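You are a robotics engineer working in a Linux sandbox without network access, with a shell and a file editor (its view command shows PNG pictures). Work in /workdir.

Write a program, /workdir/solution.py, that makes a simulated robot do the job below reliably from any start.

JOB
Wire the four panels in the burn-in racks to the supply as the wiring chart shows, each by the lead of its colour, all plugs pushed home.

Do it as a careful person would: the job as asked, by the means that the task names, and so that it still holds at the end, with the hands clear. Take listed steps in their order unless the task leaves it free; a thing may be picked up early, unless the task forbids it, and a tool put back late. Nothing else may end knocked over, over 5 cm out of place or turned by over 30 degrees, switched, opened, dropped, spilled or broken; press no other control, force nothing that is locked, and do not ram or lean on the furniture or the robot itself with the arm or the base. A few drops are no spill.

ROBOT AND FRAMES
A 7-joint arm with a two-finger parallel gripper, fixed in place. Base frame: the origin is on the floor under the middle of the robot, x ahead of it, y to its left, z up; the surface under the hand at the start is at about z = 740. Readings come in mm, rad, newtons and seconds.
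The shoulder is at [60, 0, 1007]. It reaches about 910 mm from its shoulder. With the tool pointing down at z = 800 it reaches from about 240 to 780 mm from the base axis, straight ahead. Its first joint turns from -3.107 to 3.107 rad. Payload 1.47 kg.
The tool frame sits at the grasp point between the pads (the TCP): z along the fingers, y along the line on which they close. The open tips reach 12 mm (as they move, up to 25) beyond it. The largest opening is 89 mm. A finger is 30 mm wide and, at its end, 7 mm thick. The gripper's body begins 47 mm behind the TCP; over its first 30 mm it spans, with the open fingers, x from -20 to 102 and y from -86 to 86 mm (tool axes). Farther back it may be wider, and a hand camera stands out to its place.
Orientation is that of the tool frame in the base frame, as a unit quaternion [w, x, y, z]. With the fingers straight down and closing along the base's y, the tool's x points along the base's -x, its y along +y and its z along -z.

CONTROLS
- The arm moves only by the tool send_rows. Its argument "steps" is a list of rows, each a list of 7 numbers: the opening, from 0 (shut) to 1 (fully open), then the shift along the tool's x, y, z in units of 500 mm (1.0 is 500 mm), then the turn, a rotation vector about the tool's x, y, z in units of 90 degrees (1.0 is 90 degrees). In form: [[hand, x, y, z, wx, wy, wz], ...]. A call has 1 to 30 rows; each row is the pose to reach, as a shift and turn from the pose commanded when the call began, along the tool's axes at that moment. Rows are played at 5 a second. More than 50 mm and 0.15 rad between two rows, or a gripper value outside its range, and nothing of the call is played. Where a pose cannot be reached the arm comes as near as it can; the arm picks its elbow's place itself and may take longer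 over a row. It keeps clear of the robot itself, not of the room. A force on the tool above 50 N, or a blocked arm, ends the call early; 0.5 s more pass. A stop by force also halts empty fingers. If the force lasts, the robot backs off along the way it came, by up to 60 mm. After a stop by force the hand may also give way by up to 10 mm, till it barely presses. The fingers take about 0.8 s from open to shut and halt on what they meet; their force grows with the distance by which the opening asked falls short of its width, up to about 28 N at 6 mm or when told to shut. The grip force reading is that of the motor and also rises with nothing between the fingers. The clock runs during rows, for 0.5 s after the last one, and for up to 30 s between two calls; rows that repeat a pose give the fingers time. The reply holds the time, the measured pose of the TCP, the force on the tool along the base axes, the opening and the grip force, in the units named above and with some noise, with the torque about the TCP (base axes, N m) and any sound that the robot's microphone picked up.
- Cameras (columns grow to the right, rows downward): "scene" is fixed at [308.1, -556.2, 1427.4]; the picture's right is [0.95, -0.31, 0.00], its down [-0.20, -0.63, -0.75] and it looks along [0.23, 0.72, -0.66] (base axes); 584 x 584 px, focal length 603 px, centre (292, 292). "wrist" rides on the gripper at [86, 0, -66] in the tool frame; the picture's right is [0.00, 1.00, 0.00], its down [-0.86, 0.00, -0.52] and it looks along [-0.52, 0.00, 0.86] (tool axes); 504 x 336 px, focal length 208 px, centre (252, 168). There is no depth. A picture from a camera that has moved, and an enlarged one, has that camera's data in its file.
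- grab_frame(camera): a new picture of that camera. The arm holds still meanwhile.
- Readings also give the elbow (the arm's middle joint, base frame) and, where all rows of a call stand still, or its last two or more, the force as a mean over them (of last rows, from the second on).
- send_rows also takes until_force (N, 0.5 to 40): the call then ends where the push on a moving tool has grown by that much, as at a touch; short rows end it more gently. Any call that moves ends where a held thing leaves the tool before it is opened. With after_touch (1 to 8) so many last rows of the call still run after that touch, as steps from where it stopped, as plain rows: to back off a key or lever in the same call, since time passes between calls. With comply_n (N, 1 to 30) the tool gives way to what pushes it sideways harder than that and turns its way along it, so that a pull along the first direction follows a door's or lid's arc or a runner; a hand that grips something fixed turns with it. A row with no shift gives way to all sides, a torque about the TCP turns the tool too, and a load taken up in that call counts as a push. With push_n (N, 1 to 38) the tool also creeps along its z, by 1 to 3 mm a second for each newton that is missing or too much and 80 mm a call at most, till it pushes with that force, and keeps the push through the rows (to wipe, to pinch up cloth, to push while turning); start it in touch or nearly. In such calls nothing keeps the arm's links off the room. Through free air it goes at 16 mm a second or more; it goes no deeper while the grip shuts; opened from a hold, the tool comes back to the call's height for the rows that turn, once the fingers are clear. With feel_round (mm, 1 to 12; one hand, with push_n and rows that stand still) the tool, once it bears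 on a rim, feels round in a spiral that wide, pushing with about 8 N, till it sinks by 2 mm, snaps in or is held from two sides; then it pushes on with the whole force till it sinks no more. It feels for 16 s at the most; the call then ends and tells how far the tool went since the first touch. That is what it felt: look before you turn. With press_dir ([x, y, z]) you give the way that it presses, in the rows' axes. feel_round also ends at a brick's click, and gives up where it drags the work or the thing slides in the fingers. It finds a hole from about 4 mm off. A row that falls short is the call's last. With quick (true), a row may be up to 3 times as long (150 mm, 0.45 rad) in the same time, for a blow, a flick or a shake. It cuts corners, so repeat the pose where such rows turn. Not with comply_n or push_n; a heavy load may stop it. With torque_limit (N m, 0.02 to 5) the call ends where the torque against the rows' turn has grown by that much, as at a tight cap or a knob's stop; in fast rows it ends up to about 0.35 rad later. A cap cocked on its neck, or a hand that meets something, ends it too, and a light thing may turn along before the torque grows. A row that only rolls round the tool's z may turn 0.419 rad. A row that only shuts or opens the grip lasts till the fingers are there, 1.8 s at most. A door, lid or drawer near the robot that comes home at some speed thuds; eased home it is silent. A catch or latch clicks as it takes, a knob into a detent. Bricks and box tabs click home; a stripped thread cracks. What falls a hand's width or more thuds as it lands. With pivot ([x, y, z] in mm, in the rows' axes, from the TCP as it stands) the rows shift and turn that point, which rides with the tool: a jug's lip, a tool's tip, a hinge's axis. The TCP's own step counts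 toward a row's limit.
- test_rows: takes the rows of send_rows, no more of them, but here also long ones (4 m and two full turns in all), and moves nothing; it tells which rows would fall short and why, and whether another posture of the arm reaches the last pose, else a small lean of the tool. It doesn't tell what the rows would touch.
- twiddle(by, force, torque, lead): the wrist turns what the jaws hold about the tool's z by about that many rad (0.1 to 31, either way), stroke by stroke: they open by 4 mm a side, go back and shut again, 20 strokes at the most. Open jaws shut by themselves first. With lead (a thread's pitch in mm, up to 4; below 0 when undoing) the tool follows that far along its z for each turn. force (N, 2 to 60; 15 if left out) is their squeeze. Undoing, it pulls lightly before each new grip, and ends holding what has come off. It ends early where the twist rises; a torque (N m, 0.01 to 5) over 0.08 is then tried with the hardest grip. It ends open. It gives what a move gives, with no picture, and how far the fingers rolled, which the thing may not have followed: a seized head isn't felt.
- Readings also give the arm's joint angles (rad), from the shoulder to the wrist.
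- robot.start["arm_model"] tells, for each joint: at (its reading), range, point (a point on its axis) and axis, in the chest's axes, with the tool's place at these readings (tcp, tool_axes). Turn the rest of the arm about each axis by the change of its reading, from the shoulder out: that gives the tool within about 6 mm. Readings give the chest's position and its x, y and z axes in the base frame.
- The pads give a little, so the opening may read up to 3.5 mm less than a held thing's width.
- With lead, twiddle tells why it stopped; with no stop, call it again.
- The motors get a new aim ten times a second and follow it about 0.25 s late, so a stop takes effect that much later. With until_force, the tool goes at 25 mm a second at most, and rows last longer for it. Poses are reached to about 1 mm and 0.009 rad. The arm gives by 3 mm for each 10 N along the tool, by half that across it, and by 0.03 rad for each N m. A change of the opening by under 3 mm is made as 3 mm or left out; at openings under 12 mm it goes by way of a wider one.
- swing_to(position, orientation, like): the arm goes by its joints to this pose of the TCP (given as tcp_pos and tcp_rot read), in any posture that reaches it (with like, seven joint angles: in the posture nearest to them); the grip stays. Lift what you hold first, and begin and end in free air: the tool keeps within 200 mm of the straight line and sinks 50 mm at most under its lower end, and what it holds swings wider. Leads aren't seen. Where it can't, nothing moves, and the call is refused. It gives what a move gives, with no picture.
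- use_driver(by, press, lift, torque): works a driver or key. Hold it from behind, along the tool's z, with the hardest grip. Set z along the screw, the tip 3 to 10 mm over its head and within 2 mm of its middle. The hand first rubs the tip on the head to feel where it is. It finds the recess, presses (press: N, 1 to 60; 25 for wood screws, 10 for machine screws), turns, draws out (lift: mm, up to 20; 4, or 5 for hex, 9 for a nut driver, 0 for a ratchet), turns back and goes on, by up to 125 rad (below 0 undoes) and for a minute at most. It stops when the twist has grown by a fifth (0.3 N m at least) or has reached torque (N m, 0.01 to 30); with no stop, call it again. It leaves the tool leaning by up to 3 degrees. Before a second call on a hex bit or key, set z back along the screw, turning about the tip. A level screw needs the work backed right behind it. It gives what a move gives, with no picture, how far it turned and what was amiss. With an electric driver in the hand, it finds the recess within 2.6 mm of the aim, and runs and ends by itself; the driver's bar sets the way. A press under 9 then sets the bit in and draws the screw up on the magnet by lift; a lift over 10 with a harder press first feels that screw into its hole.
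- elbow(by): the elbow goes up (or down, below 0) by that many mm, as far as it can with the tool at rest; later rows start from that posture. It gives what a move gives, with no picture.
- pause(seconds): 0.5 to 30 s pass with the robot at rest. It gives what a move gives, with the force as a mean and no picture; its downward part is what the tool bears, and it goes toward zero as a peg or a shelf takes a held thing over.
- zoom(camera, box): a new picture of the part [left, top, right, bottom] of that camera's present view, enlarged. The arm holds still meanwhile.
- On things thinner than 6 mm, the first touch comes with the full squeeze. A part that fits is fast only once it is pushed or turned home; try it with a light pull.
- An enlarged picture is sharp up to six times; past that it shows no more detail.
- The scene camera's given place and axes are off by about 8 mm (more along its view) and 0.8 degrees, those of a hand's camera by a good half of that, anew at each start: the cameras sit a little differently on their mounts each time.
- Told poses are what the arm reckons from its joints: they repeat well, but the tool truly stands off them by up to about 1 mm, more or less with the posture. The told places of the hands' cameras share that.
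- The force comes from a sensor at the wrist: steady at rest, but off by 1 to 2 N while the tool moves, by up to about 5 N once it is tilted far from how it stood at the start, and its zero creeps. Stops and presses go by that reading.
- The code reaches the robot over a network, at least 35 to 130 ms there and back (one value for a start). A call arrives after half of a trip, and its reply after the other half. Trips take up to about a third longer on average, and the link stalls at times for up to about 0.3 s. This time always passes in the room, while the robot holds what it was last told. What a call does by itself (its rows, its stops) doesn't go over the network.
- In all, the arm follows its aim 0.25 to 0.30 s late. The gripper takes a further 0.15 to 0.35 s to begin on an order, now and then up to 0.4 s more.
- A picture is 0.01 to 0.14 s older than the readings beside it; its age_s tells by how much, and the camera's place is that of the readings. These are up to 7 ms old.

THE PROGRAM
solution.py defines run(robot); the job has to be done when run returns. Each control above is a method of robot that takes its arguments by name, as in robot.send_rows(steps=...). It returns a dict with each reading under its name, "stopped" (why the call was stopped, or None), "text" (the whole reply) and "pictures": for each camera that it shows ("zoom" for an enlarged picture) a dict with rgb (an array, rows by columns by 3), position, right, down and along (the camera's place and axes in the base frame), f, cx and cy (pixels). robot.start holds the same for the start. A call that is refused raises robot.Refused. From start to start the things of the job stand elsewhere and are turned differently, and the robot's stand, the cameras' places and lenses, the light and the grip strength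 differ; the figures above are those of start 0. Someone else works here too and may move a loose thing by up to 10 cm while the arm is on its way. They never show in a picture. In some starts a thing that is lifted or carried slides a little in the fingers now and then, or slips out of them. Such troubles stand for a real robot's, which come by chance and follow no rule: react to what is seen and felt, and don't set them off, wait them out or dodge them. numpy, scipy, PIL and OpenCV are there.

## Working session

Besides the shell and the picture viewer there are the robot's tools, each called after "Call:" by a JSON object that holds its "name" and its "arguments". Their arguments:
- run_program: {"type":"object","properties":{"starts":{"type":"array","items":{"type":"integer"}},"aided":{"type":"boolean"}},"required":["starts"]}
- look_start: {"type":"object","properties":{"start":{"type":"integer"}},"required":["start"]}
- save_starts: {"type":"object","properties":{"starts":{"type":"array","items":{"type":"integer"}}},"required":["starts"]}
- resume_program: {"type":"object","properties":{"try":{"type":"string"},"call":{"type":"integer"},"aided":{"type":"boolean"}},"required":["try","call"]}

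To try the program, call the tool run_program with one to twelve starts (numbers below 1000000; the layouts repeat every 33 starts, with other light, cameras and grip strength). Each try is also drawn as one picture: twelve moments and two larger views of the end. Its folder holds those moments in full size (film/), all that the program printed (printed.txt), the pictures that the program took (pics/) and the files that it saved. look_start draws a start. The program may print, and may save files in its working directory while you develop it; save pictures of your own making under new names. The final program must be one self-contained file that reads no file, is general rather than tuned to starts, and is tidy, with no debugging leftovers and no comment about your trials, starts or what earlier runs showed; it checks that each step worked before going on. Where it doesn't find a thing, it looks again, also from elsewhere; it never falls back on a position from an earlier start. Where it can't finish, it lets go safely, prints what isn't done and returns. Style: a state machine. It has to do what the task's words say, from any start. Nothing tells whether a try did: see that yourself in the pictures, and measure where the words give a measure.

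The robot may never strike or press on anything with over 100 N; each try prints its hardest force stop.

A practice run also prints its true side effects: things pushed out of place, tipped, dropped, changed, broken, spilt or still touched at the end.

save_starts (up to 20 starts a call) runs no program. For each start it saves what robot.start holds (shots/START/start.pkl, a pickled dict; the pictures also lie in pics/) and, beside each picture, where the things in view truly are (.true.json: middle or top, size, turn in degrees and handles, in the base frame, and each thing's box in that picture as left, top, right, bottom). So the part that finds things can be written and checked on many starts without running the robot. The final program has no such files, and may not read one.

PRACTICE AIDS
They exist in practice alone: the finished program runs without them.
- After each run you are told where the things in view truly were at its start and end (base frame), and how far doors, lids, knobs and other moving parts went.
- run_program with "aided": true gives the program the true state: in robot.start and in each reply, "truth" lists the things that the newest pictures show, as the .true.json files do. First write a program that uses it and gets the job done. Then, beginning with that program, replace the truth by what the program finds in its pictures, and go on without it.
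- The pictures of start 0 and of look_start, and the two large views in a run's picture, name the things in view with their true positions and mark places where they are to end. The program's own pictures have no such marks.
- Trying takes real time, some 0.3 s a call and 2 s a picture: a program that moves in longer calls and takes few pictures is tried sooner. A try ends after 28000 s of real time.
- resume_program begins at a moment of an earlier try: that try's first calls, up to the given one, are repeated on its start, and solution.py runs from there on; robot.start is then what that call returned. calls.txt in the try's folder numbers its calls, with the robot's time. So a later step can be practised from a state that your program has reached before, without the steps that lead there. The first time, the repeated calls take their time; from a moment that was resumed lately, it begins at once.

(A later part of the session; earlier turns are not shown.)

```bash
cd /workdir && cat src/d_plug* src/e_model*
```

```text
# ---------------------------------------------------------------- plugs
# A plug's frame sits in the middle of its body: x toward the tip, y across its width.

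def ring(radius, corners=8):
    angles = (np.arange(corners) + 0.5) * 2 * np.pi / corners
    return radius * np.stack([np.cos(angles), np.sin(angles)], axis=1)


def rounded_box(half_width, half_height, corner):
    return np.concatenate([grid([-half_width, half_width], [corner - half_height, half_height - corner]),
                           grid([corner - half_width, half_width - corner], [-half_height, half_height])])


def solid_between(*sections):
    """Corner points of a solid through these sections, each (x, outline in y and z)."""
    return np.array([[x, y, z] for x, outline in sections for y, z in outline])


def outline_of(view, pose, corners, hidden_by=None):
    """Points along a part's outline in the picture: in the plug's frame, and their outward ways."""
    uv = view.project(pose.point(corners))
    hull = cv2.convexHull(uv.astype(np.float32), returnPoints=False).ravel()
    points, ways = [], []
    for a, b in zip(hull, np.roll(hull, -1)):
        count = int(round(np.linalg.norm(uv[b] - uv[a]) / view.pixels_per_mm(pose.at) / 1.5))
        for share in (np.arange(count) + 0.5) / max(count, 1):
            points.append(corners[a] + share * (corners[b] - corners[a]))
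            ways.append(unit((uv[b] - uv[a])[::-1] * [1, -1]))
    points, ways = np.reshape(points, (-1, 3)), np.reshape(ways, (-1, 2))
    if hidden_by is not None and len(points):
        cover = cv2.convexHull(view.project(pose.point(hidden_by)).astype(np.float32))
        margin = 0.5 * view.pixels_per_mm(pose.at)
        free = [cv2.pointPolygonTest(cover, (float(u), float(v)), True) < -margin
                for u, v in view.project(pose.point(points))]
        points, ways = points[free], ways[free]
    return points, ways


@dataclass(eq=False)
class Shape:
    kind: str
    width: float
    half_height: float
    tip_length: float
    body: np.ndarray
    tip: np.ndarray

    @property
    def opening(self):
        """How wide the fingers come down round the plug."""
        return self.width + 12

    def outline(self, view, pose):
        """The outline's points and outward ways, and how many of them, the first, belong to the body."""
        parts = [outline_of(view, pose, self.body), outline_of(view, pose, self.tip, self.body),
                 outline_of(view, pose, SLEEVE, self.body)]
        return *(np.concatenate(column) for column in zip(*parts)), len(parts[0][0])


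def flat_shape(half_width, half_height, blade):
    end, side = rounded_box(half_width - 0.6, half_height - 0.6, 0.4), rounded_box(half_width, half_height, 0.9)
    return Shape("flat", 2 * half_width, half_height, 7.0,
                 solid_between((-12.9, end), (-12.3, side), (12.3, side), (12.9, end)),
                 solid_between((HALF_LENGTH, rounded_box(*blade, 0.2)), (19.8, rounded_box(*blade, 0.2))))


AXIS_HEIGHT, HALF_LENGTH, LEAD_THICKNESS = 6.0, 13.0, 4.0
SLEEVE = solid_between((-HALF_LENGTH, ring(4.0)), (-22, ring(2.9)))
FLAT = flat_shape(7.5, 6.0, (5.1, 2.0))
FLAT_ON_EDGE = flat_shape(6.0, 7.5, (2.0, 5.1))
ROUND = Shape("round", 12.0, 6.0, 10.0,
              solid_between((-HALF_LENGTH, ring(6.0)), (HALF_LENGTH, ring(6.0))),
              solid_between((HALF_LENGTH, ring(2.6)), (21, ring(2.6)), (22.6, ring(1.5))))


class PlugFinder:
    """Finds and measures the lead of one colour, and its plugs, in one picture."""

    def __init__(self, view, colour):
        self.view, self.colour = view, colour
        self.rgb = rgb = cv2.GaussianBlur(view.rgb, (0, 0), 0.7)
        value = rgb.max(axis=2)
        plain = (value - rgb.min(axis=2) < 0.25 * value) & (value > 0.45 * np.percentile(value, 75))
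        self.grey = float(np.median(value[plain])) if plain.any() else 100.0
        self.own = tone(rgb, colour, self.grey)
        self.dark = tone(rgb, "black", self.grey)
        self.root = np.sqrt(rgb / self.grey).astype(np.float32)

    def others(self):
        """How much each pixel is of the colour of another lead."""
        return np.max([tone(self.rgb, colour, self.grey) for colour in COLOURS if colour != self.colour], axis=0)

    def thin(self):
        """How much each pixel is of the colour, in something no thicker than a lead."""
        size = int(9 * self.view.f / (self.view.eye.at[2] - TABLE))
        return self.own * ~grown(cv2.erode(self.own, np.ones((size, size))) > 0.4, size * 0.7 + 1)

    def cluttered(self, points):
        """Whether another lead is seen at each point."""
        return (sample(self.others, self.view.project(points)) > 0.5) & self.view.sees(points)

    def probe(self, image, places, axes, local):
        """The image's values at these local points, for each place and each of the axes."""
        return sample(image, self.view.project(places[:, None, None] + np.einsum("aij,pj->api", axes, local)))

    def like_plug(self, places, axes):
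        """How much the picture looks like a plug at each place, with each of these axes."""
        body = self.probe(self.own, places, axes, grid(np.linspace(-9, 9, 5), [-3.5, 0, 3.5], [3.5])).mean(axis=-1)
        sleeve = self.probe(self.dark, places, axes, grid([-16, -18.5], [0], [1])).mean(axis=-1)
        neck = self.probe(self.dark, places, axes, grid([-18], [-8, 8], [0])).min(axis=-1)
        flanks = self.probe(self.own, places, axes, grid([-8, 0, 8], [-12, 12], [0])).mean(axis=-1)
        lead = self.probe(self.own, places, axes, grid([-26], [-4, -2, 0, 2, 4], [0])).max(axis=-1)
        return body ** 2 * sleeve * (1 - 0.5 * neck) * (1 - 0.5 * flanks) * (0.6 + 0.4 * lead)

    def patches(self, room, height, thinnest, thickest):
        """Places at that height over the open bench that lie this deep (mm) within the colour."""
        depth = cv2.distanceTransform((self.own > 0.4).astype(np.uint8), cv2.DIST_L2, 3)
        pixels = np.argwhere(depth > 0)[:, ::-1]
        places = self.view.on_level(pixels, TABLE + height)
        thickness = depth[pixels[:, 1], pixels[:, 0]] * self.view.eye.local(places)[:, 2] / self.view.f
        places = thinned(places[(thickness > thinnest) & (thickness < thickest)], 1.5)
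        return places[room.open_bench(places, self.view.eye.at)]

    def plugs(self, room):
        """Rough poses of the plugs on the bench, the likeliest first."""
        places = self.patches(room, AXIS_HEIGHT + 3.5, 3, 14) - 3.5 * UP
        if not len(places):
            return []
        axes = np.array([turn(UP, yaw) for yaw in range(0, 360, 8)])
        scores = np.concatenate([self.like_plug(places[k:k + 200], axes) for k in range(0, len(places), 200)])
        found = []
        while scores.max() > 0.25 and len(found) < 4:
            k, a = np.unravel_index(scores.argmax(), scores.shape)
            found.append(Pose(places[k], axes[a]))
            scores[np.linalg.norm(places - places[k], axis=1) < 20] = 0
        return found

    def coloured(self, pose):
        """How much of the top of a plug's body has the right colour."""
        top = pose.point(grid(np.arange(-10, 11, 2), [-2, 0, 2], [5]))
        return float(sample(self.own, self.view.project(top)).mean())

    def shows(self, pose):
        """Whether a plug's colour and its dark sleeve are seen where they would be, in light or in shade."""
        own = tone(self.rgb, self.colour, 0.5 * self.grey)
        body = sample(own, self.view.project(pose.point(grid(np.arange(-10, 5, 2), [-2, 0, 2], [0]))))
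        sleeve = sample(self.dark, self.view.project(pose.point(grid([-19, -20, -21], [-1, 0, 1], [0]))))
        return body.mean() > 0.5 and sleeve.mean() > 0.4

    def contrast(self, outline, places, axes, gap):
        """How well an outline lies on the picture's edges and round the colour, for many poses."""
        points, ways, inner = outline
        scale = self.view.pixels_per_mm(places[0])
        uv = self.view.project(places[:, None] + points @ axes.transpose(0, 2, 1))
        step = ways * max(gap * scale, 1.0)
        edges = np.linalg.norm(sample(self.root, uv - step) - sample(self.root, uv + step), axis=-1)
        filled = sample(self.own, uv[:, :inner] - ways[:inner] * 1.5 * scale).mean(axis=1)
        return (edges / (edges + 0.3)).mean(axis=1), filled


@dataclass
class Sighting:
    shape: Shape
    pose: Pose
    contrast: float
    coloured: float

    @property
    def sure(self):
        return self.contrast > 0.27 and self.coloured > 0.4


def fit_plug(finders, shape, pose, spread):
    """Move the pose till the plug's outline lies on the pictures' edges.

    spread: how far it may be off, along and about its own axes.
    """
    chance = np.random.default_rng(0)
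    spread = np.array(spread, float) + 1e-3
    moved, scatter, best = np.zeros(6), np.eye(6), pose
    for gap in (1.8, 1.5, 1.2, 1.0, 0.8, 0.6, 0.5, 0.4, 0.3, 0.3, 0.3, 0.3):
        tries = moved + chance.normal(size=(400, 6)) @ scatter.T
        tries[0] = moved
        places = pose.point(tries[:, :3] * spread[:3])
        axes = pose.axes @ Rotation.from_rotvec(np.radians(tries[:, 3:] * spread[3:])).as_matrix()
        contrast, filled = np.mean([finder.contrast(shape.outline(finder.view, best), places, axes, gap)
                                    for finder in finders], axis=0)
        elite = tries[np.argsort(-(contrast + 0.15 * filled - 0.002 * (tries ** 2).sum(axis=1)))[:24]]
        scatter = np.linalg.cholesky((elite - moved).T @ (elite - moved) / len(elite) + 1e-6 * np.eye(6))
        moved = elite.mean(axis=0)
        best = pose @ Pose(moved[:3] * spread[:3], Rotation.from_rotvec(np.radians(moved[3:] * spread[3:])).as_matrix())
    return Sighting(shape, best, float(contrast[0]), max(finder.coloured(best) for finder in finders))


def on_its_nose(pose, pitch):
    """The pose of a lying plug once its lead holds its tail up by that angle."""
    return (pose @ Pose(np.zeros(3), turn([0, 1, 0], pitch))).shifted(HALF_LENGTH * np.sin(np.radians(pitch)) * UP)


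def fit_in_space(finders, plug):
    """Measure a plug from several places: it may lie flat on the bench, or be propped up by a lead."""
    shape = plug.shape
    flat = fit_plug(finders, shape, plug.pose, [0.8, 0.8, 1.5, 0, 0, 2])
    propped = max((fit_plug(finders, shape, on_its_nose(plug.pose, pitch), [1.2, 0.8, 1.5, 5, 4, 2])
                   for pitch in (0, 12, 24)), key=lambda sighting: sighting.contrast)
    if propped.contrast < flat.contrast + 0.025:
        return flat if flat.pose.at[2] > plug.pose.at[2] + 1.2 else replace(flat, pose=plug.pose)
    sunk = max(TABLE - propped.pose.point(shape.body)[:, 2].min(), 0)
    return replace(propped, pose=propped.pose.shifted(sunk * UP))


def identify(finders, pose, kinds):
    """The best fitting shape of these kinds for a plug that lies about there."""
    fits = [fit_plug(finders[:1], shape, pose.shifted((shape.half_height - AXIS_HEIGHT) * UP), [3, 2.5, 0, 0, 0, 8])
            for shape in (ROUND, FLAT, FLAT_ON_EDGE) if shape.kind in kinds]
    if len(finders) > 1:
        fits = [fit_in_space(finders, plug) for plug in fits]
    return max(fits, key=lambda sighting: sighting.contrast)


# ---------------------------------------------------------------- leads

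def lead_points(finders, room, bare):
    """Points on a lead, clear of the fixtures, that pictures from several places agree on; bare: without its plugs."""
    (view, mask), *others = [(finder.view, finder.thin if bare else finder.own) for finder in finders]
    pixels = np.argwhere(mask > 0.6)[:20000, ::-1]
    if not len(pixels):
        return np.zeros((0, 3))
    places = np.array([view.on_level(pixels, TABLE + height) for height in range(-4, 120, 2)])
    agree = np.min([sample(mask, view.project(places)) * view.sees(places) for view, mask in others], axis=0)
    best = ndimage.gaussian_filter1d(agree, 1.5, axis=0).argmax(axis=0), np.arange(len(pixels))
    places = thinned(places[best][agree[best] > 0.5], 2)
    return places[room.distance(places, room.plates) > 3]


def agreed(sightings):
    """Places on a lead, 10 mm apart, that two or more pictures show, and that belong to a longer piece of it."""
    cells = np.concatenate([np.zeros((0, 3)), *(np.unique(np.round(places / 10), axis=0) for places in sightings)])
    cells, counts = np.unique(cells, axis=0, return_counts=True)
    places = 10 * cells[counts > 1]
    pieces = connected_components(np.linalg.norm(places[:, None] - places, axis=2) < 25)[1]
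    return places[np.bincount(pieces)[pieces] > 7]


def along_lead(start, places, lead):
    """How far each place is from the start, by short steps over the points of the lead; gaps count for much more."""
    nodes = np.concatenate([places, thinned(lead, 8)])
    first, steps = np.linalg.norm(nodes - start, axis=1), np.linalg.norm(nodes[:, None] - nodes, axis=2) + 0.01
    return first.min() + dijkstra(np.where(steps < 25, steps, 15 * steps), indices=first.argmin())[:len(places)]


def find_pinches(own, others):
    """Poses along a lead where it runs straight and the fingers can take it by itself."""
    everything, found = np.concatenate([own, others]), []
    for point in thinned(own, 8):
        near = own[np.linalg.norm(own - point, axis=1) < 20]
        middle = near.mean(axis=0)
        pose = Pose(middle, turn(UP, yaw_of(np.linalg.svd(near - middle, full_matrices=False)[2][0])))
        along, across, above = pose.local(everything).T
        between = (np.abs(along) < 20) & (np.abs(across) < 15) & (above > -16)
        stray = (np.abs(across) > 6) | (np.arange(len(everything)) >= len(own))
        if np.ptp(pose.local(near)[:, 0]) > 27 and (between & stray).sum() < 3:
            found.append(pose)
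    return found
# ---------------------------------------------------------------- the arm and the room, as models

JOINT_MARGINS = np.array([[0.1, 1.0, 0.1, 0.5, 0.1, 0.1, 0.25], [0.1, 0.1, 0.1, 0.35, 0.1, 0.1, 0.25]])
POSTURE_PULL = np.array([0.1, 0.0, 1.2, 0.0, 0.05, 0.0, 0.0])
FULL_OPENING = 89.0
WRIST = np.array([0.0, 0.0, -250.0])


class Chain:
    """The arm's kinematics, from the model that the robot gives."""

    def __init__(self, start):
        model = start["arm_model"]
        chest = Pose(np.array(start["chest position"]), np.array(start["chest axes"]).T)
        self.rest = np.array(model["at"])
        self.low, self.high = np.array(model["range"]).T + JOINT_MARGINS * [[1], [-1]]
        self.points = chest.point(model["point"])
        self.ways = np.array([unit(chest.axes @ axis) for axis in model["axis"]])
        axes = Rotation.from_matrix(np.array(model["tool_axes"]).T).as_matrix()
        self.tool = chest @ Pose(np.array(model["tcp"]), axes)

    def forward(self, joints):
        """The tool's pose and its Jacobian, with shifts in units of 300 mm."""
        swings = Rotation.from_rotvec(self.ways * (joints - self.rest)[:, None]).as_matrix()
        link, points, ways = Pose(np.zeros(3), np.eye(3)), [], []
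        for point, way, swing in zip(self.points, self.ways, swings):
            points.append(link.point(point))
            ways.append(link.axes @ way)
            link = link @ Pose(point - swing @ point, swing)
        tool = link @ self.tool
        return tool, np.vstack([np.cross(ways, tool.at - np.array(points)).T / 300, np.transpose(ways)])

    def solve_near(self, pose, start):
        """Joint angles near the given ones and clear of their limits, and whether they reach the pose."""
        joints = start
        for step in range(50):
            tool, jacobian = self.forward(joints)
            miss = np.r_[(pose.at - tool.at) / 300, rotvec(pose.axes @ tool.axes.T)]
            if step > 15 and np.linalg.norm(miss) < 1e-3:
                return joints, True
            damping = 1e-4 if step < 40 else 1e-2
            inverse = jacobian.T @ np.linalg.inv(jacobian @ jacobian.T + damping * np.eye(6))
            pull = POSTURE_PULL * (start - joints) * (step < 15)
            change = inverse @ miss + pull - inverse @ jacobian @ pull
            change /= max(1.0, np.abs(change).max() / 0.4)
            joints = np.clip(joints + change, self.low, self.high)
        return joints, False

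    def solve(self, pose):
        """Joint angles that reach the pose with the elbow up, or None."""
        outward = yaw_of(pose.point(WRIST) - self.points[0])
        roll = (outward - yaw_of(pose.axes[:, 1]) + 270) % 360 - 180
        lean = np.arcsin(np.clip(pose.axes[:, 2] @ heading(outward), -1, 1))
        found = []
        for angle in np.radians([roll, -roll]):
            guess = np.array([np.radians(outward), 0.4, 0, 1.7, 0, 1.05 - lean ** 3, angle])
            joints, reached = self.solve_near(pose, guess)
            found += [joints] if reached else []
            if reached and strain(joints) < 0.3:
                break
        return min(found, key=strain, default=None)


def strain(joints):
    """How far a posture is from having the elbow straight up and the wrist bent forward."""
    return abs(joints[2]) + max(0.4 - joints[5], 0)


def loft(first, last, steps):
    """Points on the skin between two outlines."""
    rims = [np.concatenate([np.linspace(a, b, 4, endpoint=False) for a, b in zip(rim, np.roll(rim, -1, axis=0))])
            for rim in (np.array(first, float), np.array(last, float))]
    return np.linspace(*rims, steps).reshape(-1, 3)


def section(xs, ys, z):
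    return [[xs[0], ys[0], z], [xs[1], ys[0], z], [xs[1], ys[1], z], [xs[0], ys[1], z]]


def side_view(corners, y):
    return [[x, y, z] for x, z in corners]


PAD = [(16, -16), (16, 21), (14.8, 23.8), (12, 25), (-12, 25), (-14.8, 23.8), (-16, 21), (-16, -16)]
CAMERA_BOX = [(92, -102), (111, -90), (99, -68), (79, -80)]
HAND_BODY = np.concatenate([
    loft(section((-24, 24), (-52, 52), -48), section((-38, 38), (-45, 45), -156), 10),
    loft(section((-45, 45), (-45, 45), -156), section((-50, 50), (-50, 50), -300), 8),
    loft(section((-55, -31), (-17, 17), -86), section((-55, -31), (-17, 17), -123), 4),
    loft(section((30, 45), (-10, 10), -125), section((85, 100), (-10, 10), -95), 5),
    loft(side_view(CAMERA_BOX, -21), side_view(CAMERA_BOX, 21), 5)])


@functools.lru_cache
def hand_points(opening):
    """Points on the hand's skin, in the tool's frame."""
    half, knuckle = opening / 2, max(66, opening / 2 + 42)
    finger = np.concatenate([
        loft(side_view(PAD, half), side_view(PAD, half + 7), 2),
        loft(section((-8, 8), (half + 7, half + 14), 15), section((-10, 10), (half + 7, half + 16), -12), 4),
        loft(section((-10, 10), (half + 7, half + 16), -12), section((-12, 12), (40, knuckle), -40), 5),
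        loft(section((-12, 12), (40, knuckle), -50), section((-12, 12), (40, knuckle), -70), 3)])
    return np.concatenate([finger, finger * [1, -1, 1], HAND_BODY])


@dataclass
class Box:
    pose: Pose
    low: tuple
    high: tuple

    def distance(self, points):
        """From each point to the box; below 0 inside it."""
        local = self.pose.local(points)
        beyond = np.maximum(self.low - local, local - self.high)
        return np.linalg.norm(np.maximum(beyond, 0), axis=-1) + np.minimum(beyond.max(axis=-1), 0)


class Room:
    """The fixtures on the bench, the plugs in them and the space that their leads may take, as boxes."""

    def __init__(self):
        self.fixtures, self.plates, self.plugs, self.leads = [], [], {}, []

    def add_rack(self, top):
        """A rack, from the pose midway between the mouths of its slots."""
        base = top.shifted(-SLOT_HEIGHT * UP)
        self.plates.append(Box(base, (-110, -100, -10), (250, 72, 4)))
        self.fixtures += [Box(base, (-88, -86, 0), (230, 58, 29)), Box(base, (-53, -100, 0), (-38, 72, 37))]
        self.fixtures += [Box(base, (-9, y - 9, 0), (9, y + 9, SLOT_HEIGHT)) for y in (-SLOT_PITCH / 2, SLOT_PITCH / 2)]

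    def add_supply(self, base):
        """The supply, and the chart on its stand behind it."""
        self.fixtures += [Box(base, (0, -103, 0), (110, 103, 86)), Box(base, (130, -175, 0), (400, 175, 330))]

    def add_plug(self, name, socket, toward):
        """A plug in its socket, with a lead that arches from it down toward that place."""
        self.plugs[name] = Box(socket, (-65, -8, -8), (0, 8, 8))
        ends = np.array([socket.point([-55, 0, 0]), toward])
        self.leads.append(Box(Pose(np.zeros(3), np.eye(3)), ends.min(axis=0) - [50, 25, 100], ends.max(axis=0) + 25))

    def distance(self, points, more=()):
        """From each point to the nearest fixture or plug, or to one of these further boxes."""
        boxes = [*self.fixtures, *self.plugs.values(), *more]
        return np.min([box.distance(points) for box in boxes] + [np.full(np.shape(points)[:-1], 1000.0)], axis=0)

    def open_bench(self, places, eye):
        """Whether each place lies on the bare bench, with no box between it and the eye."""
        rays = (eye - places) / (eye - places)[:, 2:]
        sight = places[:, None] + rays[:, None] * np.arange(0, 90, 8)[:, None]
        below = places * [1, 1, 0] + TABLE * UP
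        return ((self.distance(sight).min(axis=1) > 2) & (self.distance(below, self.plates) > 2)
                & (np.linalg.norm(places[:, :2], axis=1) < 900) & (places[:, 0] > 220))

    def clearance(self, pose, opening):
        """How far the hand stays from the fixtures and the plugs in them, and its body from the bench."""
        return min(self.distance(pose.point(hand_points(opening))).min(), pose.point(HAND_BODY)[:, 2].min() - TABLE)

    def headroom(self, pose, points, more=()):
        """How far these points of the tool stay from the boxes and from the leads on the bench."""
        return min(self.distance(pose.point(points), more).min(), pose.point(points)[:, 2].min() - TABLE - 15)
```

```bash
cd /workdir && cat src/f_arm* src/g_plan*
```

```text
# ---------------------------------------------------------------- moving and looking

def camera_on(point, distance, yaw, tilt):
    """The tool's pose that has the hand camera look at the point from that far."""
    axes = hand(yaw, tilt)
    return Pose(point - axes @ CAMERA_ON_HAND.point([0, 0, distance]), axes)


def line(start, goal, step):
    angle = np.linalg.norm(rotvec(goal.axes @ start.axes.T))
    count = int(max(1, np.ceil(np.linalg.norm(goal.at - start.at) / step), np.ceil(angle / 0.12)))
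    return [start.toward(goal, k / count) for k in range(1, count + 1)]


class Arm:
    """Moves the hand clear of the room, and takes its pictures."""

    def __init__(self, robot):
        self.robot, self.chain, self.room, self.mount = robot, Chain(robot.start), Room(), Mount()
        self.sounds = []
        self.note(robot.start)
        self.aim, self.opening, self.unloaded = self.pose, FULL_OPENING, self.force

    def note(self, reply):
        axes = Rotation.from_quat(np.roll(reply["tcp_rot"], -1)).as_matrix()
        self.pose = Pose(np.array(reply["tcp_pos"], float), axes)
        self.joints, self.width = np.array(reply["joint angles"]), reply["gripper_width"]
        self.force = np.array(reply["wrist_force"], float)
        self.sounds += [str(reply["heard"])] if reply.get("heard") else []
        return reply

    def heard(self, sound):
        """Whether that sound was picked up since it was last asked for."""
        before, self.sounds = self.sounds, [heard for heard in self.sounds if sound not in heard]
        return before != self.sounds

    def play(self, poses, **options):
        """One call through these poses; `aim` follows the pose that the robot was last told."""
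        rows = [[self.opening / FULL_OPENING, *self.aim.local(pose.at) / 500,
                 *rotvec(self.aim.axes.T @ pose.axes) / (np.pi / 2)] for pose in poses]
        reply = self.note(self.robot.send_rows(steps=np.array(rows).tolist(), **options))
        self.aim = self.pose if reply["stopped"] or "push_n" in options else poses[-1]
        return reply

    def arrived(self, goal):
        miss = self.pose.inverse() @ goal
        return np.linalg.norm(miss.at) < 2 and np.linalg.norm(rotvec(miss.axes)) < 0.025

    def move(self, goal, step=20):
        """Go a short, straight way to a pose in free air."""
        for _ in range(3):
            stopped = self.play(line(self.aim, goal, step))["stopped"]
            if stopped:
                raise Trouble(f"a move ended early: {stopped}")
            if self.arrived(goal):
                return
            self.aim = self.pose
        raise Trouble("the hand does not get to its goal")

    def touch(self, goal, force=4, step=3):
        """Go slowly toward the goal; tells whether something was met on the way."""
        start = self.aim
        met = self.play(line(start, goal, step), until_force=force)["stopped"]
        if met:
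            way = unit(goal.at - start.at)
            self.aim = Pose(start.at + way * ((self.pose.at - start.at) @ way), start.axes)
        return bool(met)

    def descend(self, goal):
        """Lower the fingers to the goal, or onto a lead that lies under them there."""
        if self.touch(goal.shifted(6 * UP)):
            raise Trouble("something is under the fingers")
        self.play(line(self.aim, goal, 3))
        if self.pose.at[2] > goal.at[2] + 1.5:
            self.play([goal.shifted((self.pose.at[2] - goal.at[2] - 0.5) * UP)])

    def set_down(self):
        """Lower what the hand holds till it rests on something."""
        for _ in range(5):
            if self.touch(self.aim.shifted(-80 * UP), 4, 8):
                return

    def come_in(self, path):
        """Follow the path gently to a socket, and note the force with which the tool ends, unloaded."""
        if self.play(path, until_force=7)["stopped"]:
            raise Trouble("something is in the way to the socket")
        self.unloaded = self.force

    def grip(self, opening):
        self.opening = opening
        self.play([self.aim] * 3)

    def hops(self, goal, last, level):
        """Postures that rise to the level, take the wrist straight across and come down.

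        Each comes with whether the way to it leads across.
        """
        start, end = (pose.shifted(max(level - pose.at[2], 0) * UP) for pose in (self.aim, goal))
        across = end.point(WRIST) - start.point(WRIST)
        count = int(np.ceil(max(np.linalg.norm(across) / 200, np.abs(last - self.joints).max() / 1.2, 1)))
        rises, sinks = level > self.aim.at[2] + 1, level > goal.at[2] + 1
        stops = [(start, self.joints, False)] if rises else []
        for share in np.arange(1, count) / count:
            joints = self.joints + share * (last - self.joints)
            axes = self.chain.forward(joints)[0].axes
            stops.append((Pose(start.point(WRIST) + share * across - axes @ WRIST, axes), joints, True))
        stops += [(end, last, True)] if sinks else []
        return [(self.chain.solve_near(pose, joints)[0], way) for pose, joints, way in stops] + [(last, not sinks)]

    def route(self, goal, load):
        """The lowest hops to the goal that keep the hand and its load clear of the room, or None.

        Where it can, the hand gets in among the leads and out again only upright.
        """
        last = self.chain.solve(goal)
        if last is None:
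            raise Trouble("the pose is out of reach")
        points = np.concatenate([hand_points(self.opening), load])
        ends = [self.chain.forward(joints)[0] for joints in (self.joints, last)]
        least = min(12, *(self.room.headroom(end, points) - 3 for end in ends))
        for leads, rise in itertools.product((self.room.leads, []), [-1000, *range(0, 200, 25)]):
            hops, across = zip(*self.hops(goal, last, max(self.aim.at[2], goal.at[2]) + rise))
            if all(self.room.headroom(self.chain.forward(joints)[0], points, leads if sweeps else []) >= least
                   for a, b, sweeps in zip([self.joints, *hops], hops, across) for joints in np.linspace(a, b, 10)[1:]):
                return hops
        return None

    def swing(self, pose, joints):
        """Go by the joints, or straight where the robot finds no way for that."""
        turned = np.roll(Rotation.from_matrix(pose.axes).as_quat(), 1).tolist()
        try:
            reply = self.note(self.robot.swing_to(position=pose.at.tolist(), orientation=turned, like=joints.tolist()))
            self.aim = self.pose if reply["stopped"] else pose
        except self.robot.Refused:
            reply = self.play(line(self.aim, pose, 40))
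            self.aim = self.pose
        if reply["stopped"]:
            raise Trouble(f"a move ended early: {reply['stopped']}")

    def travel(self, goal, load=np.zeros((0, 3))):
        """Go to a pose in free air, with these points of a load."""
        hops = self.route(goal, load)
        if hops is None:
            self.back_off()
            hops = self.route(goal, load)
        if hops is None:
            raise Trouble("there is no free way")
        for joints in hops[:-1]:
            self.swing(self.chain.forward(joints)[0], joints)
        self.swing(goal, hops[-1])
        if not self.arrived(goal):
            self.aim = self.pose
            self.move(goal)

    def back_off(self):
        """Rise, and come toward the middle of the arm's reach, as far as nothing is in the way."""
        out = unit(self.aim.at * [1, 1, 0])
        inward = np.clip(480 - self.aim.at @ out, -60, 60) * out
        for shift in (30 * UP, 40 * UP + inward):
            self.touch(self.aim.shifted(shift), 12, 10)
        self.aim = self.pose

    def press(self, target, way, most):
        """Steer the tool along the line through the target, then push straight on; tells whether a plug snapped in.

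        The push goes on past the snap till the tool stands, or up to that force.
        The arm gives sideways under a push, so each step also takes away the side force.
        """
        before, snapped = self.pose.at - way, False
        for _ in range(25):
            force, miss = self.force - self.unloaded, target.at - self.pose.at
            push, snapped = -force @ way, self.heard("snap") or snapped
            if (snapped and (self.pose.at - before) @ way < 0.7) or push > most or miss @ way < -5:
                break
            if push < 3.5 and miss @ way > 3:
                step = 2 * way + 0.7 * (miss - (miss @ way) * way)
            else:
                step = 3.5 * way + 0.35 * (force + push * way)
            before = self.pose.at
            self.play([self.aim.shifted(step)])
        self.relax()
        return self.heard("snap") or snapped

    def relax(self):
        """Give way till the tool bears no load, and so stands where it is told to."""
        self.play([Pose(self.pose.at, self.aim.axes)])
        for _ in range(4):
            if np.linalg.norm(self.force - self.unloaded) < 4:
                break
            self.play([self.aim.shifted(0.5 * (self.force - self.unloaded))])
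        self.aim = Pose(self.pose.at, self.aim.axes)

    def draw_out(self, way, length):
        """Pull straight along the way till the tool has come that far; tells whether it has."""
        start, freed = self.pose.at, False
        for _ in range(25):
            force = self.force - self.unloaded
            pull, freed = -force @ way, (self.pose.at - start) @ way > length
            if freed or pull > 30:
                break
            self.play([self.aim.shifted(5 * way + 0.35 * (force + pull * way))])
        self.relax()
        return freed

    def slip_out(self, path):
        """Follow the path gently; where a lead holds the hand back, give way and shake it off."""
        for _ in range(5):
            if not self.play(path[:30], until_force=3.5)["stopped"]:
                return
            reached = int(np.argmin([np.linalg.norm(pose.at - self.pose.at) for pose in path]))
            path = path[max(reached - 2, 0):]
            self.play([path[0].shifted(side * path[0].axes[:, 1]) for side in (0, 5, -5, 5, -5, 0)])
        raise Trouble("a lead holds the hand back")

    def can_follow(self, path, opening):
        """Whether the hand can go straight from pose to pose, clear of the room."""
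        joints = self.chain.solve(path[0])
        if joints is None:
            return False
        for pose in (pose for start, goal in zip(path, path[1:]) for pose in line(start, goal, 30)):
            joints, reached = self.chain.solve_near(pose, joints)
            if not reached or self.room.clearance(pose, opening) < 3:
                return False
        return True

    def free(self, pose):
        """Whether the open hand can stand there."""
        headroom = self.room.headroom(pose, hand_points(FULL_OPENING), self.room.leads)
        return headroom > 10 and self.chain.solve(pose) is not None

    def go_to_one_of(self, poses):
        """Take the open hand to the first of the poses that is free, or to one higher up."""
        poses = list(poses)
        pose = next(filter(self.free, (pose.shifted(rise * UP) for rise in (0, 40, 80, 120) for pose in poses)), None)
        if pose is None:
            raise Trouble("no place to look from can be reached")
        self.travel(pose)
        if self.opening < FULL_OPENING:
            self.grip(FULL_OPENING)

    def picture(self, point=None, zoom=1.0):
        """A picture of the hand camera, enlarged round the point."""
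        if point is None:
            return View(self.robot.grab_frame(camera="wrist")["pictures"]["wrist"], self.mount)
        lens = self.robot.start["pictures"]["wrist"]
        whole = np.array(lens["rgb"].shape[1::-1])
        size = np.round(whole / zoom)
        local = (self.pose @ CAMERA_ON_HAND @ self.mount.error).local(point)
        corner = np.round(np.clip(whole / 2 + lens["f"] * local[:2] / local[2] - size / 2, 0, whole - size))
        box = np.r_[corner, corner + size].astype(int).tolist()
        return View(self.robot.zoom(camera="wrist", box=box)["pictures"]["zoom"], self.mount)

    def look(self, point, distance, yaw, tilt, zoom, short=0.0):
        """A picture of the point, with the camera aimed that far short of it."""
        self.go_to_one_of(camera_on(point - short * heading(yaw), distance + more, yaw, tilt + lean)
                          for lean in (0, -10, 10) for more in (0, 30, 60))
        return self.picture(point, zoom)
# ---------------------------------------------------------------- planning a grip

TIP_GAP, SOCKET_GAP = 0.8, 2.6
LEAD_LENGTH = 540.0
PINCH_OPENING = 16.0


@dataclass(eq=False)
class Task:
    """One plug and its socket; the socket's x points into it."""
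    name: str
    colour: str
    kind: str
    socket: Pose
    after: "Task" = None
    other_end: "Task" = None
    seen: Pose = None
    last_place: np.ndarray = None
    false_places: tuple = ()
    bad_pinches: tuple = ()
    plug: Sighting = None
    bench: PlugFinder = None
    grasp: Pose = None
    plan: "Plan" = None
    at_socket: bool = False
    snapped: bool = False
    done: bool = False
    failures: int = 0
    regrasps: int = 0
    put_off: bool = False

    @property
    def shape(self):
        return ROUND if self.kind == "round" else FLAT

    def within_reach(self, place, more=0.0):
        """Whether the plug can be there, or that near, with the lead's other end in its socket."""
        other = self.other_end
        return not other.done or np.linalg.norm(place - other.socket.at) < LEAD_LENGTH + more

    def seats(self, shape):
        """The poses of the plug when it is home."""
        rolls = {ROUND: [0], FLAT: [0, 180], FLAT_ON_EDGE: [90, 270]}[shape]
        return [self.socket @ Pose(np.array([-HALF_LENGTH, 0, 0]), turn([1, 0, 0], roll)) for roll in rolls]


@dataclass
class Plan:
    """How a plug is put home: the tool's pose in the plug's frame, and the plug's pose in its socket."""
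    shape: Shape
    grip: Pose
    seat: Pose


def level(pose):
    return Pose(pose.at, turn(UP, yaw_of(pose.axes[:, 0])))


def resting(pose, shape):
    """The pose of a plug that lies level on the bench there."""
    return level(pose).shifted((TABLE + shape.half_height - pose.at[2]) * UP)


def unrolled(pose):
    """The pose with its y level, and its nose no higher than its tail."""
    return level(pose) @ Pose(np.zeros(3), turn([0, 1, 0], max(np.degrees(np.arcsin(-pose.axes[2, 0])), 0)))


def grip_on(shape, tilt):
    """The tool's pose in the frame of a lying plug: fingertips just off the bench, and short of the socket."""
    sin, cos = np.sin(np.radians(tilt)), np.cos(np.radians(tilt))
    height = 12 * sin + 21 * cos + 4 + TIP_GAP - shape.half_height
    back = 8.0 if tilt == 0 else (25 - (height - BLOCK_WIDTH / 2) * cos) / sin + SOCKET_GAP - HALF_LENGTH
    return Pose(np.array([-back, 0, height]), hand(0, tilt))


def fits(arm, pose, opening, room):
    """Whether the hand has that much room there, and the arm an easy posture there and above."""
    if arm.room.clearance(pose, opening) < room:
        return False
    postures = [arm.chain.solve(pose.shifted(rise * UP)) for rise in (0, 40)]
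    return (all(joints is not None and strain(joints) < 1.1 for joints in postures)
            and np.abs(postures[0] - postures[1]).max() < 1.0)


def backward(by):
    return Pose(np.array([0.0, 0.0, -by]), np.eye(3))


def skewed(seat, angle):
    """The seat, turned a little about its own axis so that the hand comes nearer to the robot."""
    return seat @ Pose(np.zeros(3), turn([1, 0, 0], -angle * np.sign(seat.axes[1, 2])))


def insertions(arm, task, shape):
    """The plans by which the hand can put the plug home and leave along its fingers, the best first."""
    tilts = (0,) if shape is ROUND else (55, 60, 50, 65, 45, 40, 35, 30)
    seats = sorted(task.seats(shape), key=lambda seat: seat.axes[:, 2] @ seat.at)
    for skew, seat in itertools.product((0, 1.5, 3), seats):
        found = [Plan(shape, grip_on(shape, tilt), skewed(seat, skew)) for tilt in tilts]
        found = [plan for plan in found if fits(arm, plan.seat @ plan.grip, shape.opening, 1.0)
                 and all(arm.room.clearance(plan.seat @ plan.grip @ backward(by), shape.opening) > 1.0
                         for by in (40, 80))]
        if found:
            return found
    return []


def usable(arm, plans, pose, room=3.0):
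    """The first of the plans whose grip fits on a plug that lies there, or None."""
    return next((plan for plan in plans if fits(arm, unrolled(pose) @ plan.grip, plan.shape.opening, room)), None)


def grips_from_above(arm, pose, opening, shifts=((0, 0),)):
    """The tool's poses that fit on a thing there, fingers upright and past it or just off the bench."""
    tips = Pose(np.array([*pose.at[:2], max(pose.at[2] - 14, TABLE + TIP_GAP)]), level(pose).axes)
    grips = (tips @ Pose(np.array([*shift, 25]), hand(yaw, 0)) for shift in shifts for yaw in (0, 180))
    return (grip for grip in grips if fits(arm, grip, opening, 3.0))


def raised(grip, gap):
    """The grip, with its fingertips at least that far off the bench."""
    return grip.shifted(max(TABLE + gap - grip.point(hand_points(20))[:, 2].min(), 0) * UP)


def spot_cost(arm, spot, cluttered):
    """How badly a plug would lie there: on other leads, or near the fixtures."""
    footprint = spot.point(grid(np.arange(-36, 31, 3), np.arange(-24, 25, 3), [-3]))
    return 3 * cluttered(footprint).sum() + 4 * max(60 - arm.room.distance(spot.at, arm.room.plates), 0)


def plan_pinch(arm, views, task, plug):
    """The tool's pose that takes a lead by itself, near its plug and far from a wired end; or None."""
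    leads = {each: lead_points([PlugFinder(view, each) for view in views], arm.room, each == task.colour)
             for each in COLOURS}
    own = leads.pop(task.colour)
    pinches = [pinch for pinch in find_pinches(own, np.concatenate(list(leads.values())))
               if all(np.linalg.norm((pinch.at - place)[:2]) > 35 for place in (plug, *task.bad_pinches))]
    places = np.reshape([pinch.at for pinch in pinches], (-1, 3))
    costs = np.linalg.norm(places - plug, axis=1)
    if pinches and task.other_end.done:
        costs += 2 * np.maximum(300 - along_lead(task.other_end.socket.point([-40, 0, 0]), places, own), 0)
    return next((grip for k in np.argsort(costs) for grip in grips_from_above(arm, pinches[k], PINCH_OPENING)
                 if arm.room.distance(grip.point(hand_points(PINCH_OPENING)), arm.room.plates).min() > 3), None)


def plan_tow(arm, task, grip, plug, cluttered):
    """The tool's poses that lift a pinched lead and draw its plug, now about at `plug`, onto the open bench.

    Also gives the place where the plug will come to lie.
    """
    length, other = np.linalg.norm((plug - grip.at)[:2]), task.other_end
    anchor = other.socket.at if other.done else grip.at
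    tether = max(LEAD_LENGTH - 1.2 * length - 110, np.linalg.norm(grip.at - anchor) + 5)
    ends = grid(np.arange(340, 541, 20), grip.at[1] + np.arange(-240, 241, 20), [TABLE + 28])
    ends = ends[(np.linalg.norm(ends - anchor, axis=1) < tether) & (np.linalg.norm(ends - plug, axis=1) > length + 50)]
    spots = [Pose(end + length * unit(plug - end), turn(UP, yaw_of(plug - end))) for end in ends]
    spots = [Pose(spot.at * [1, 1, 0] + (TABLE + AXIS_HEIGHT) * UP, spot.axes) for spot in spots]
    costs = [np.linalg.norm(end - grip.at) / 3 + max(spot.at[0] - 520, 0) + spot_cost(arm, spot, cluttered)
             for end, spot in zip(ends, spots)]
    lifts = [plug + (length + 40) * (np.cos(angle) * unit((grip.at - plug) * [1, 1, 0]) + np.sin(angle) * UP)
             for angle in np.radians([55, 40, 25])]
    lifts = [lift + 25 * UP for lift in lifts if not other.done or np.linalg.norm(lift - anchor) < tether]
    for k, lift in itertools.product(np.argsort(costs)[:40], lifts + [grip.at + 60 * UP]):
        over = lift + 0.6 * (ends[k] - lift) * [1, 1, 0.3]
        path = [Pose(at, grip.axes) for at in (grip.at, grip.at + 30 * UP, lift, over, ends[k])]
        if arm.can_follow(path, PINCH_OPENING):
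            return path, spots[k].at
    raise Trouble("there is no good place to draw the plug to")


def plan_lay_down(arm, task):
    """A good spot for the held plug, and the tool's poses that draw it there straight away from the lead's other end.

    That takes the kinks out of the lead, which would tip the plug.
    """
    plug, grasp, other = task.plug.pose, task.grasp, task.other_end
    root = other.socket.point([-80, 0, 0]) if other.done else plug.point([-330, 0, 0])
    lying = resting(plug, task.shape)
    grip, plans = lying.inverse() @ grasp, insertions(arm, task, task.shape)
    spots = [Pose(at, turn(UP, yaw_of(at - root) + more)) for more in (0, 25, -25)
             for at in grid(np.arange(380, 581, 20), root[1] + np.arange(-380, 381, 20), [lying.at[2]])
             if 200 < np.linalg.norm(at - root) < LEAD_LENGTH - 170]
    costs = [abs(np.linalg.norm(spot.at - root) - 340) / 2 + np.linalg.norm(spot.at - plug.at) / 4
             + np.linalg.norm(spot.at - task.socket.at) / 4 + abs(spot.local(root)[1]) / 3
             + spot_cost(arm, spot, task.bench.cluttered) + 30 * (np.linalg.norm(spot.at - plug.at) < 15)
             for spot in spots]
    for spot in (spots[k] for k in np.argsort(costs)[:150]):
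        down, back = spot @ grip, -spot.axes[:, 0]
        path = [down.shifted(130 * back + 45 * UP), down.shifted(90 * back + 22 * UP), down.shifted(14 * UP)]
        if fits(arm, down, 30, 6) and usable(arm, plans, spot, 8) and arm.can_follow(path, 20):
            return spot, path
    return lying, [grasp.shifted(40 * UP), grasp.shifted(14 * UP)]


def way_out(arm, start, opening, length):
    """The tool's poses back along the fingers, so that leads slide off them; upward where the room is in the way."""
    path = [start]
    for _ in range(length // 5):
        least = min(4, arm.room.clearance(path[-1], opening))
        steps = [path[-1].shifted(5 * unit(steep * UP - start.axes[:, 2])) for steep in (0, 0.5, 1.5, 5, 100)]
        path.append(next((pose for pose in steps if arm.room.clearance(pose, opening) >= least), steps[-1]))
    return path[1:]


def way_in(arm, goal, opening):
    """The tool's poses that come to the goal along the fingers, so that no lead is swept up."""
    reached = itertools.takewhile(lambda pose: arm.chain.solve(pose) is not None, way_out(arm, goal, opening, 100))
    return [goal, *reached][::-1]
```

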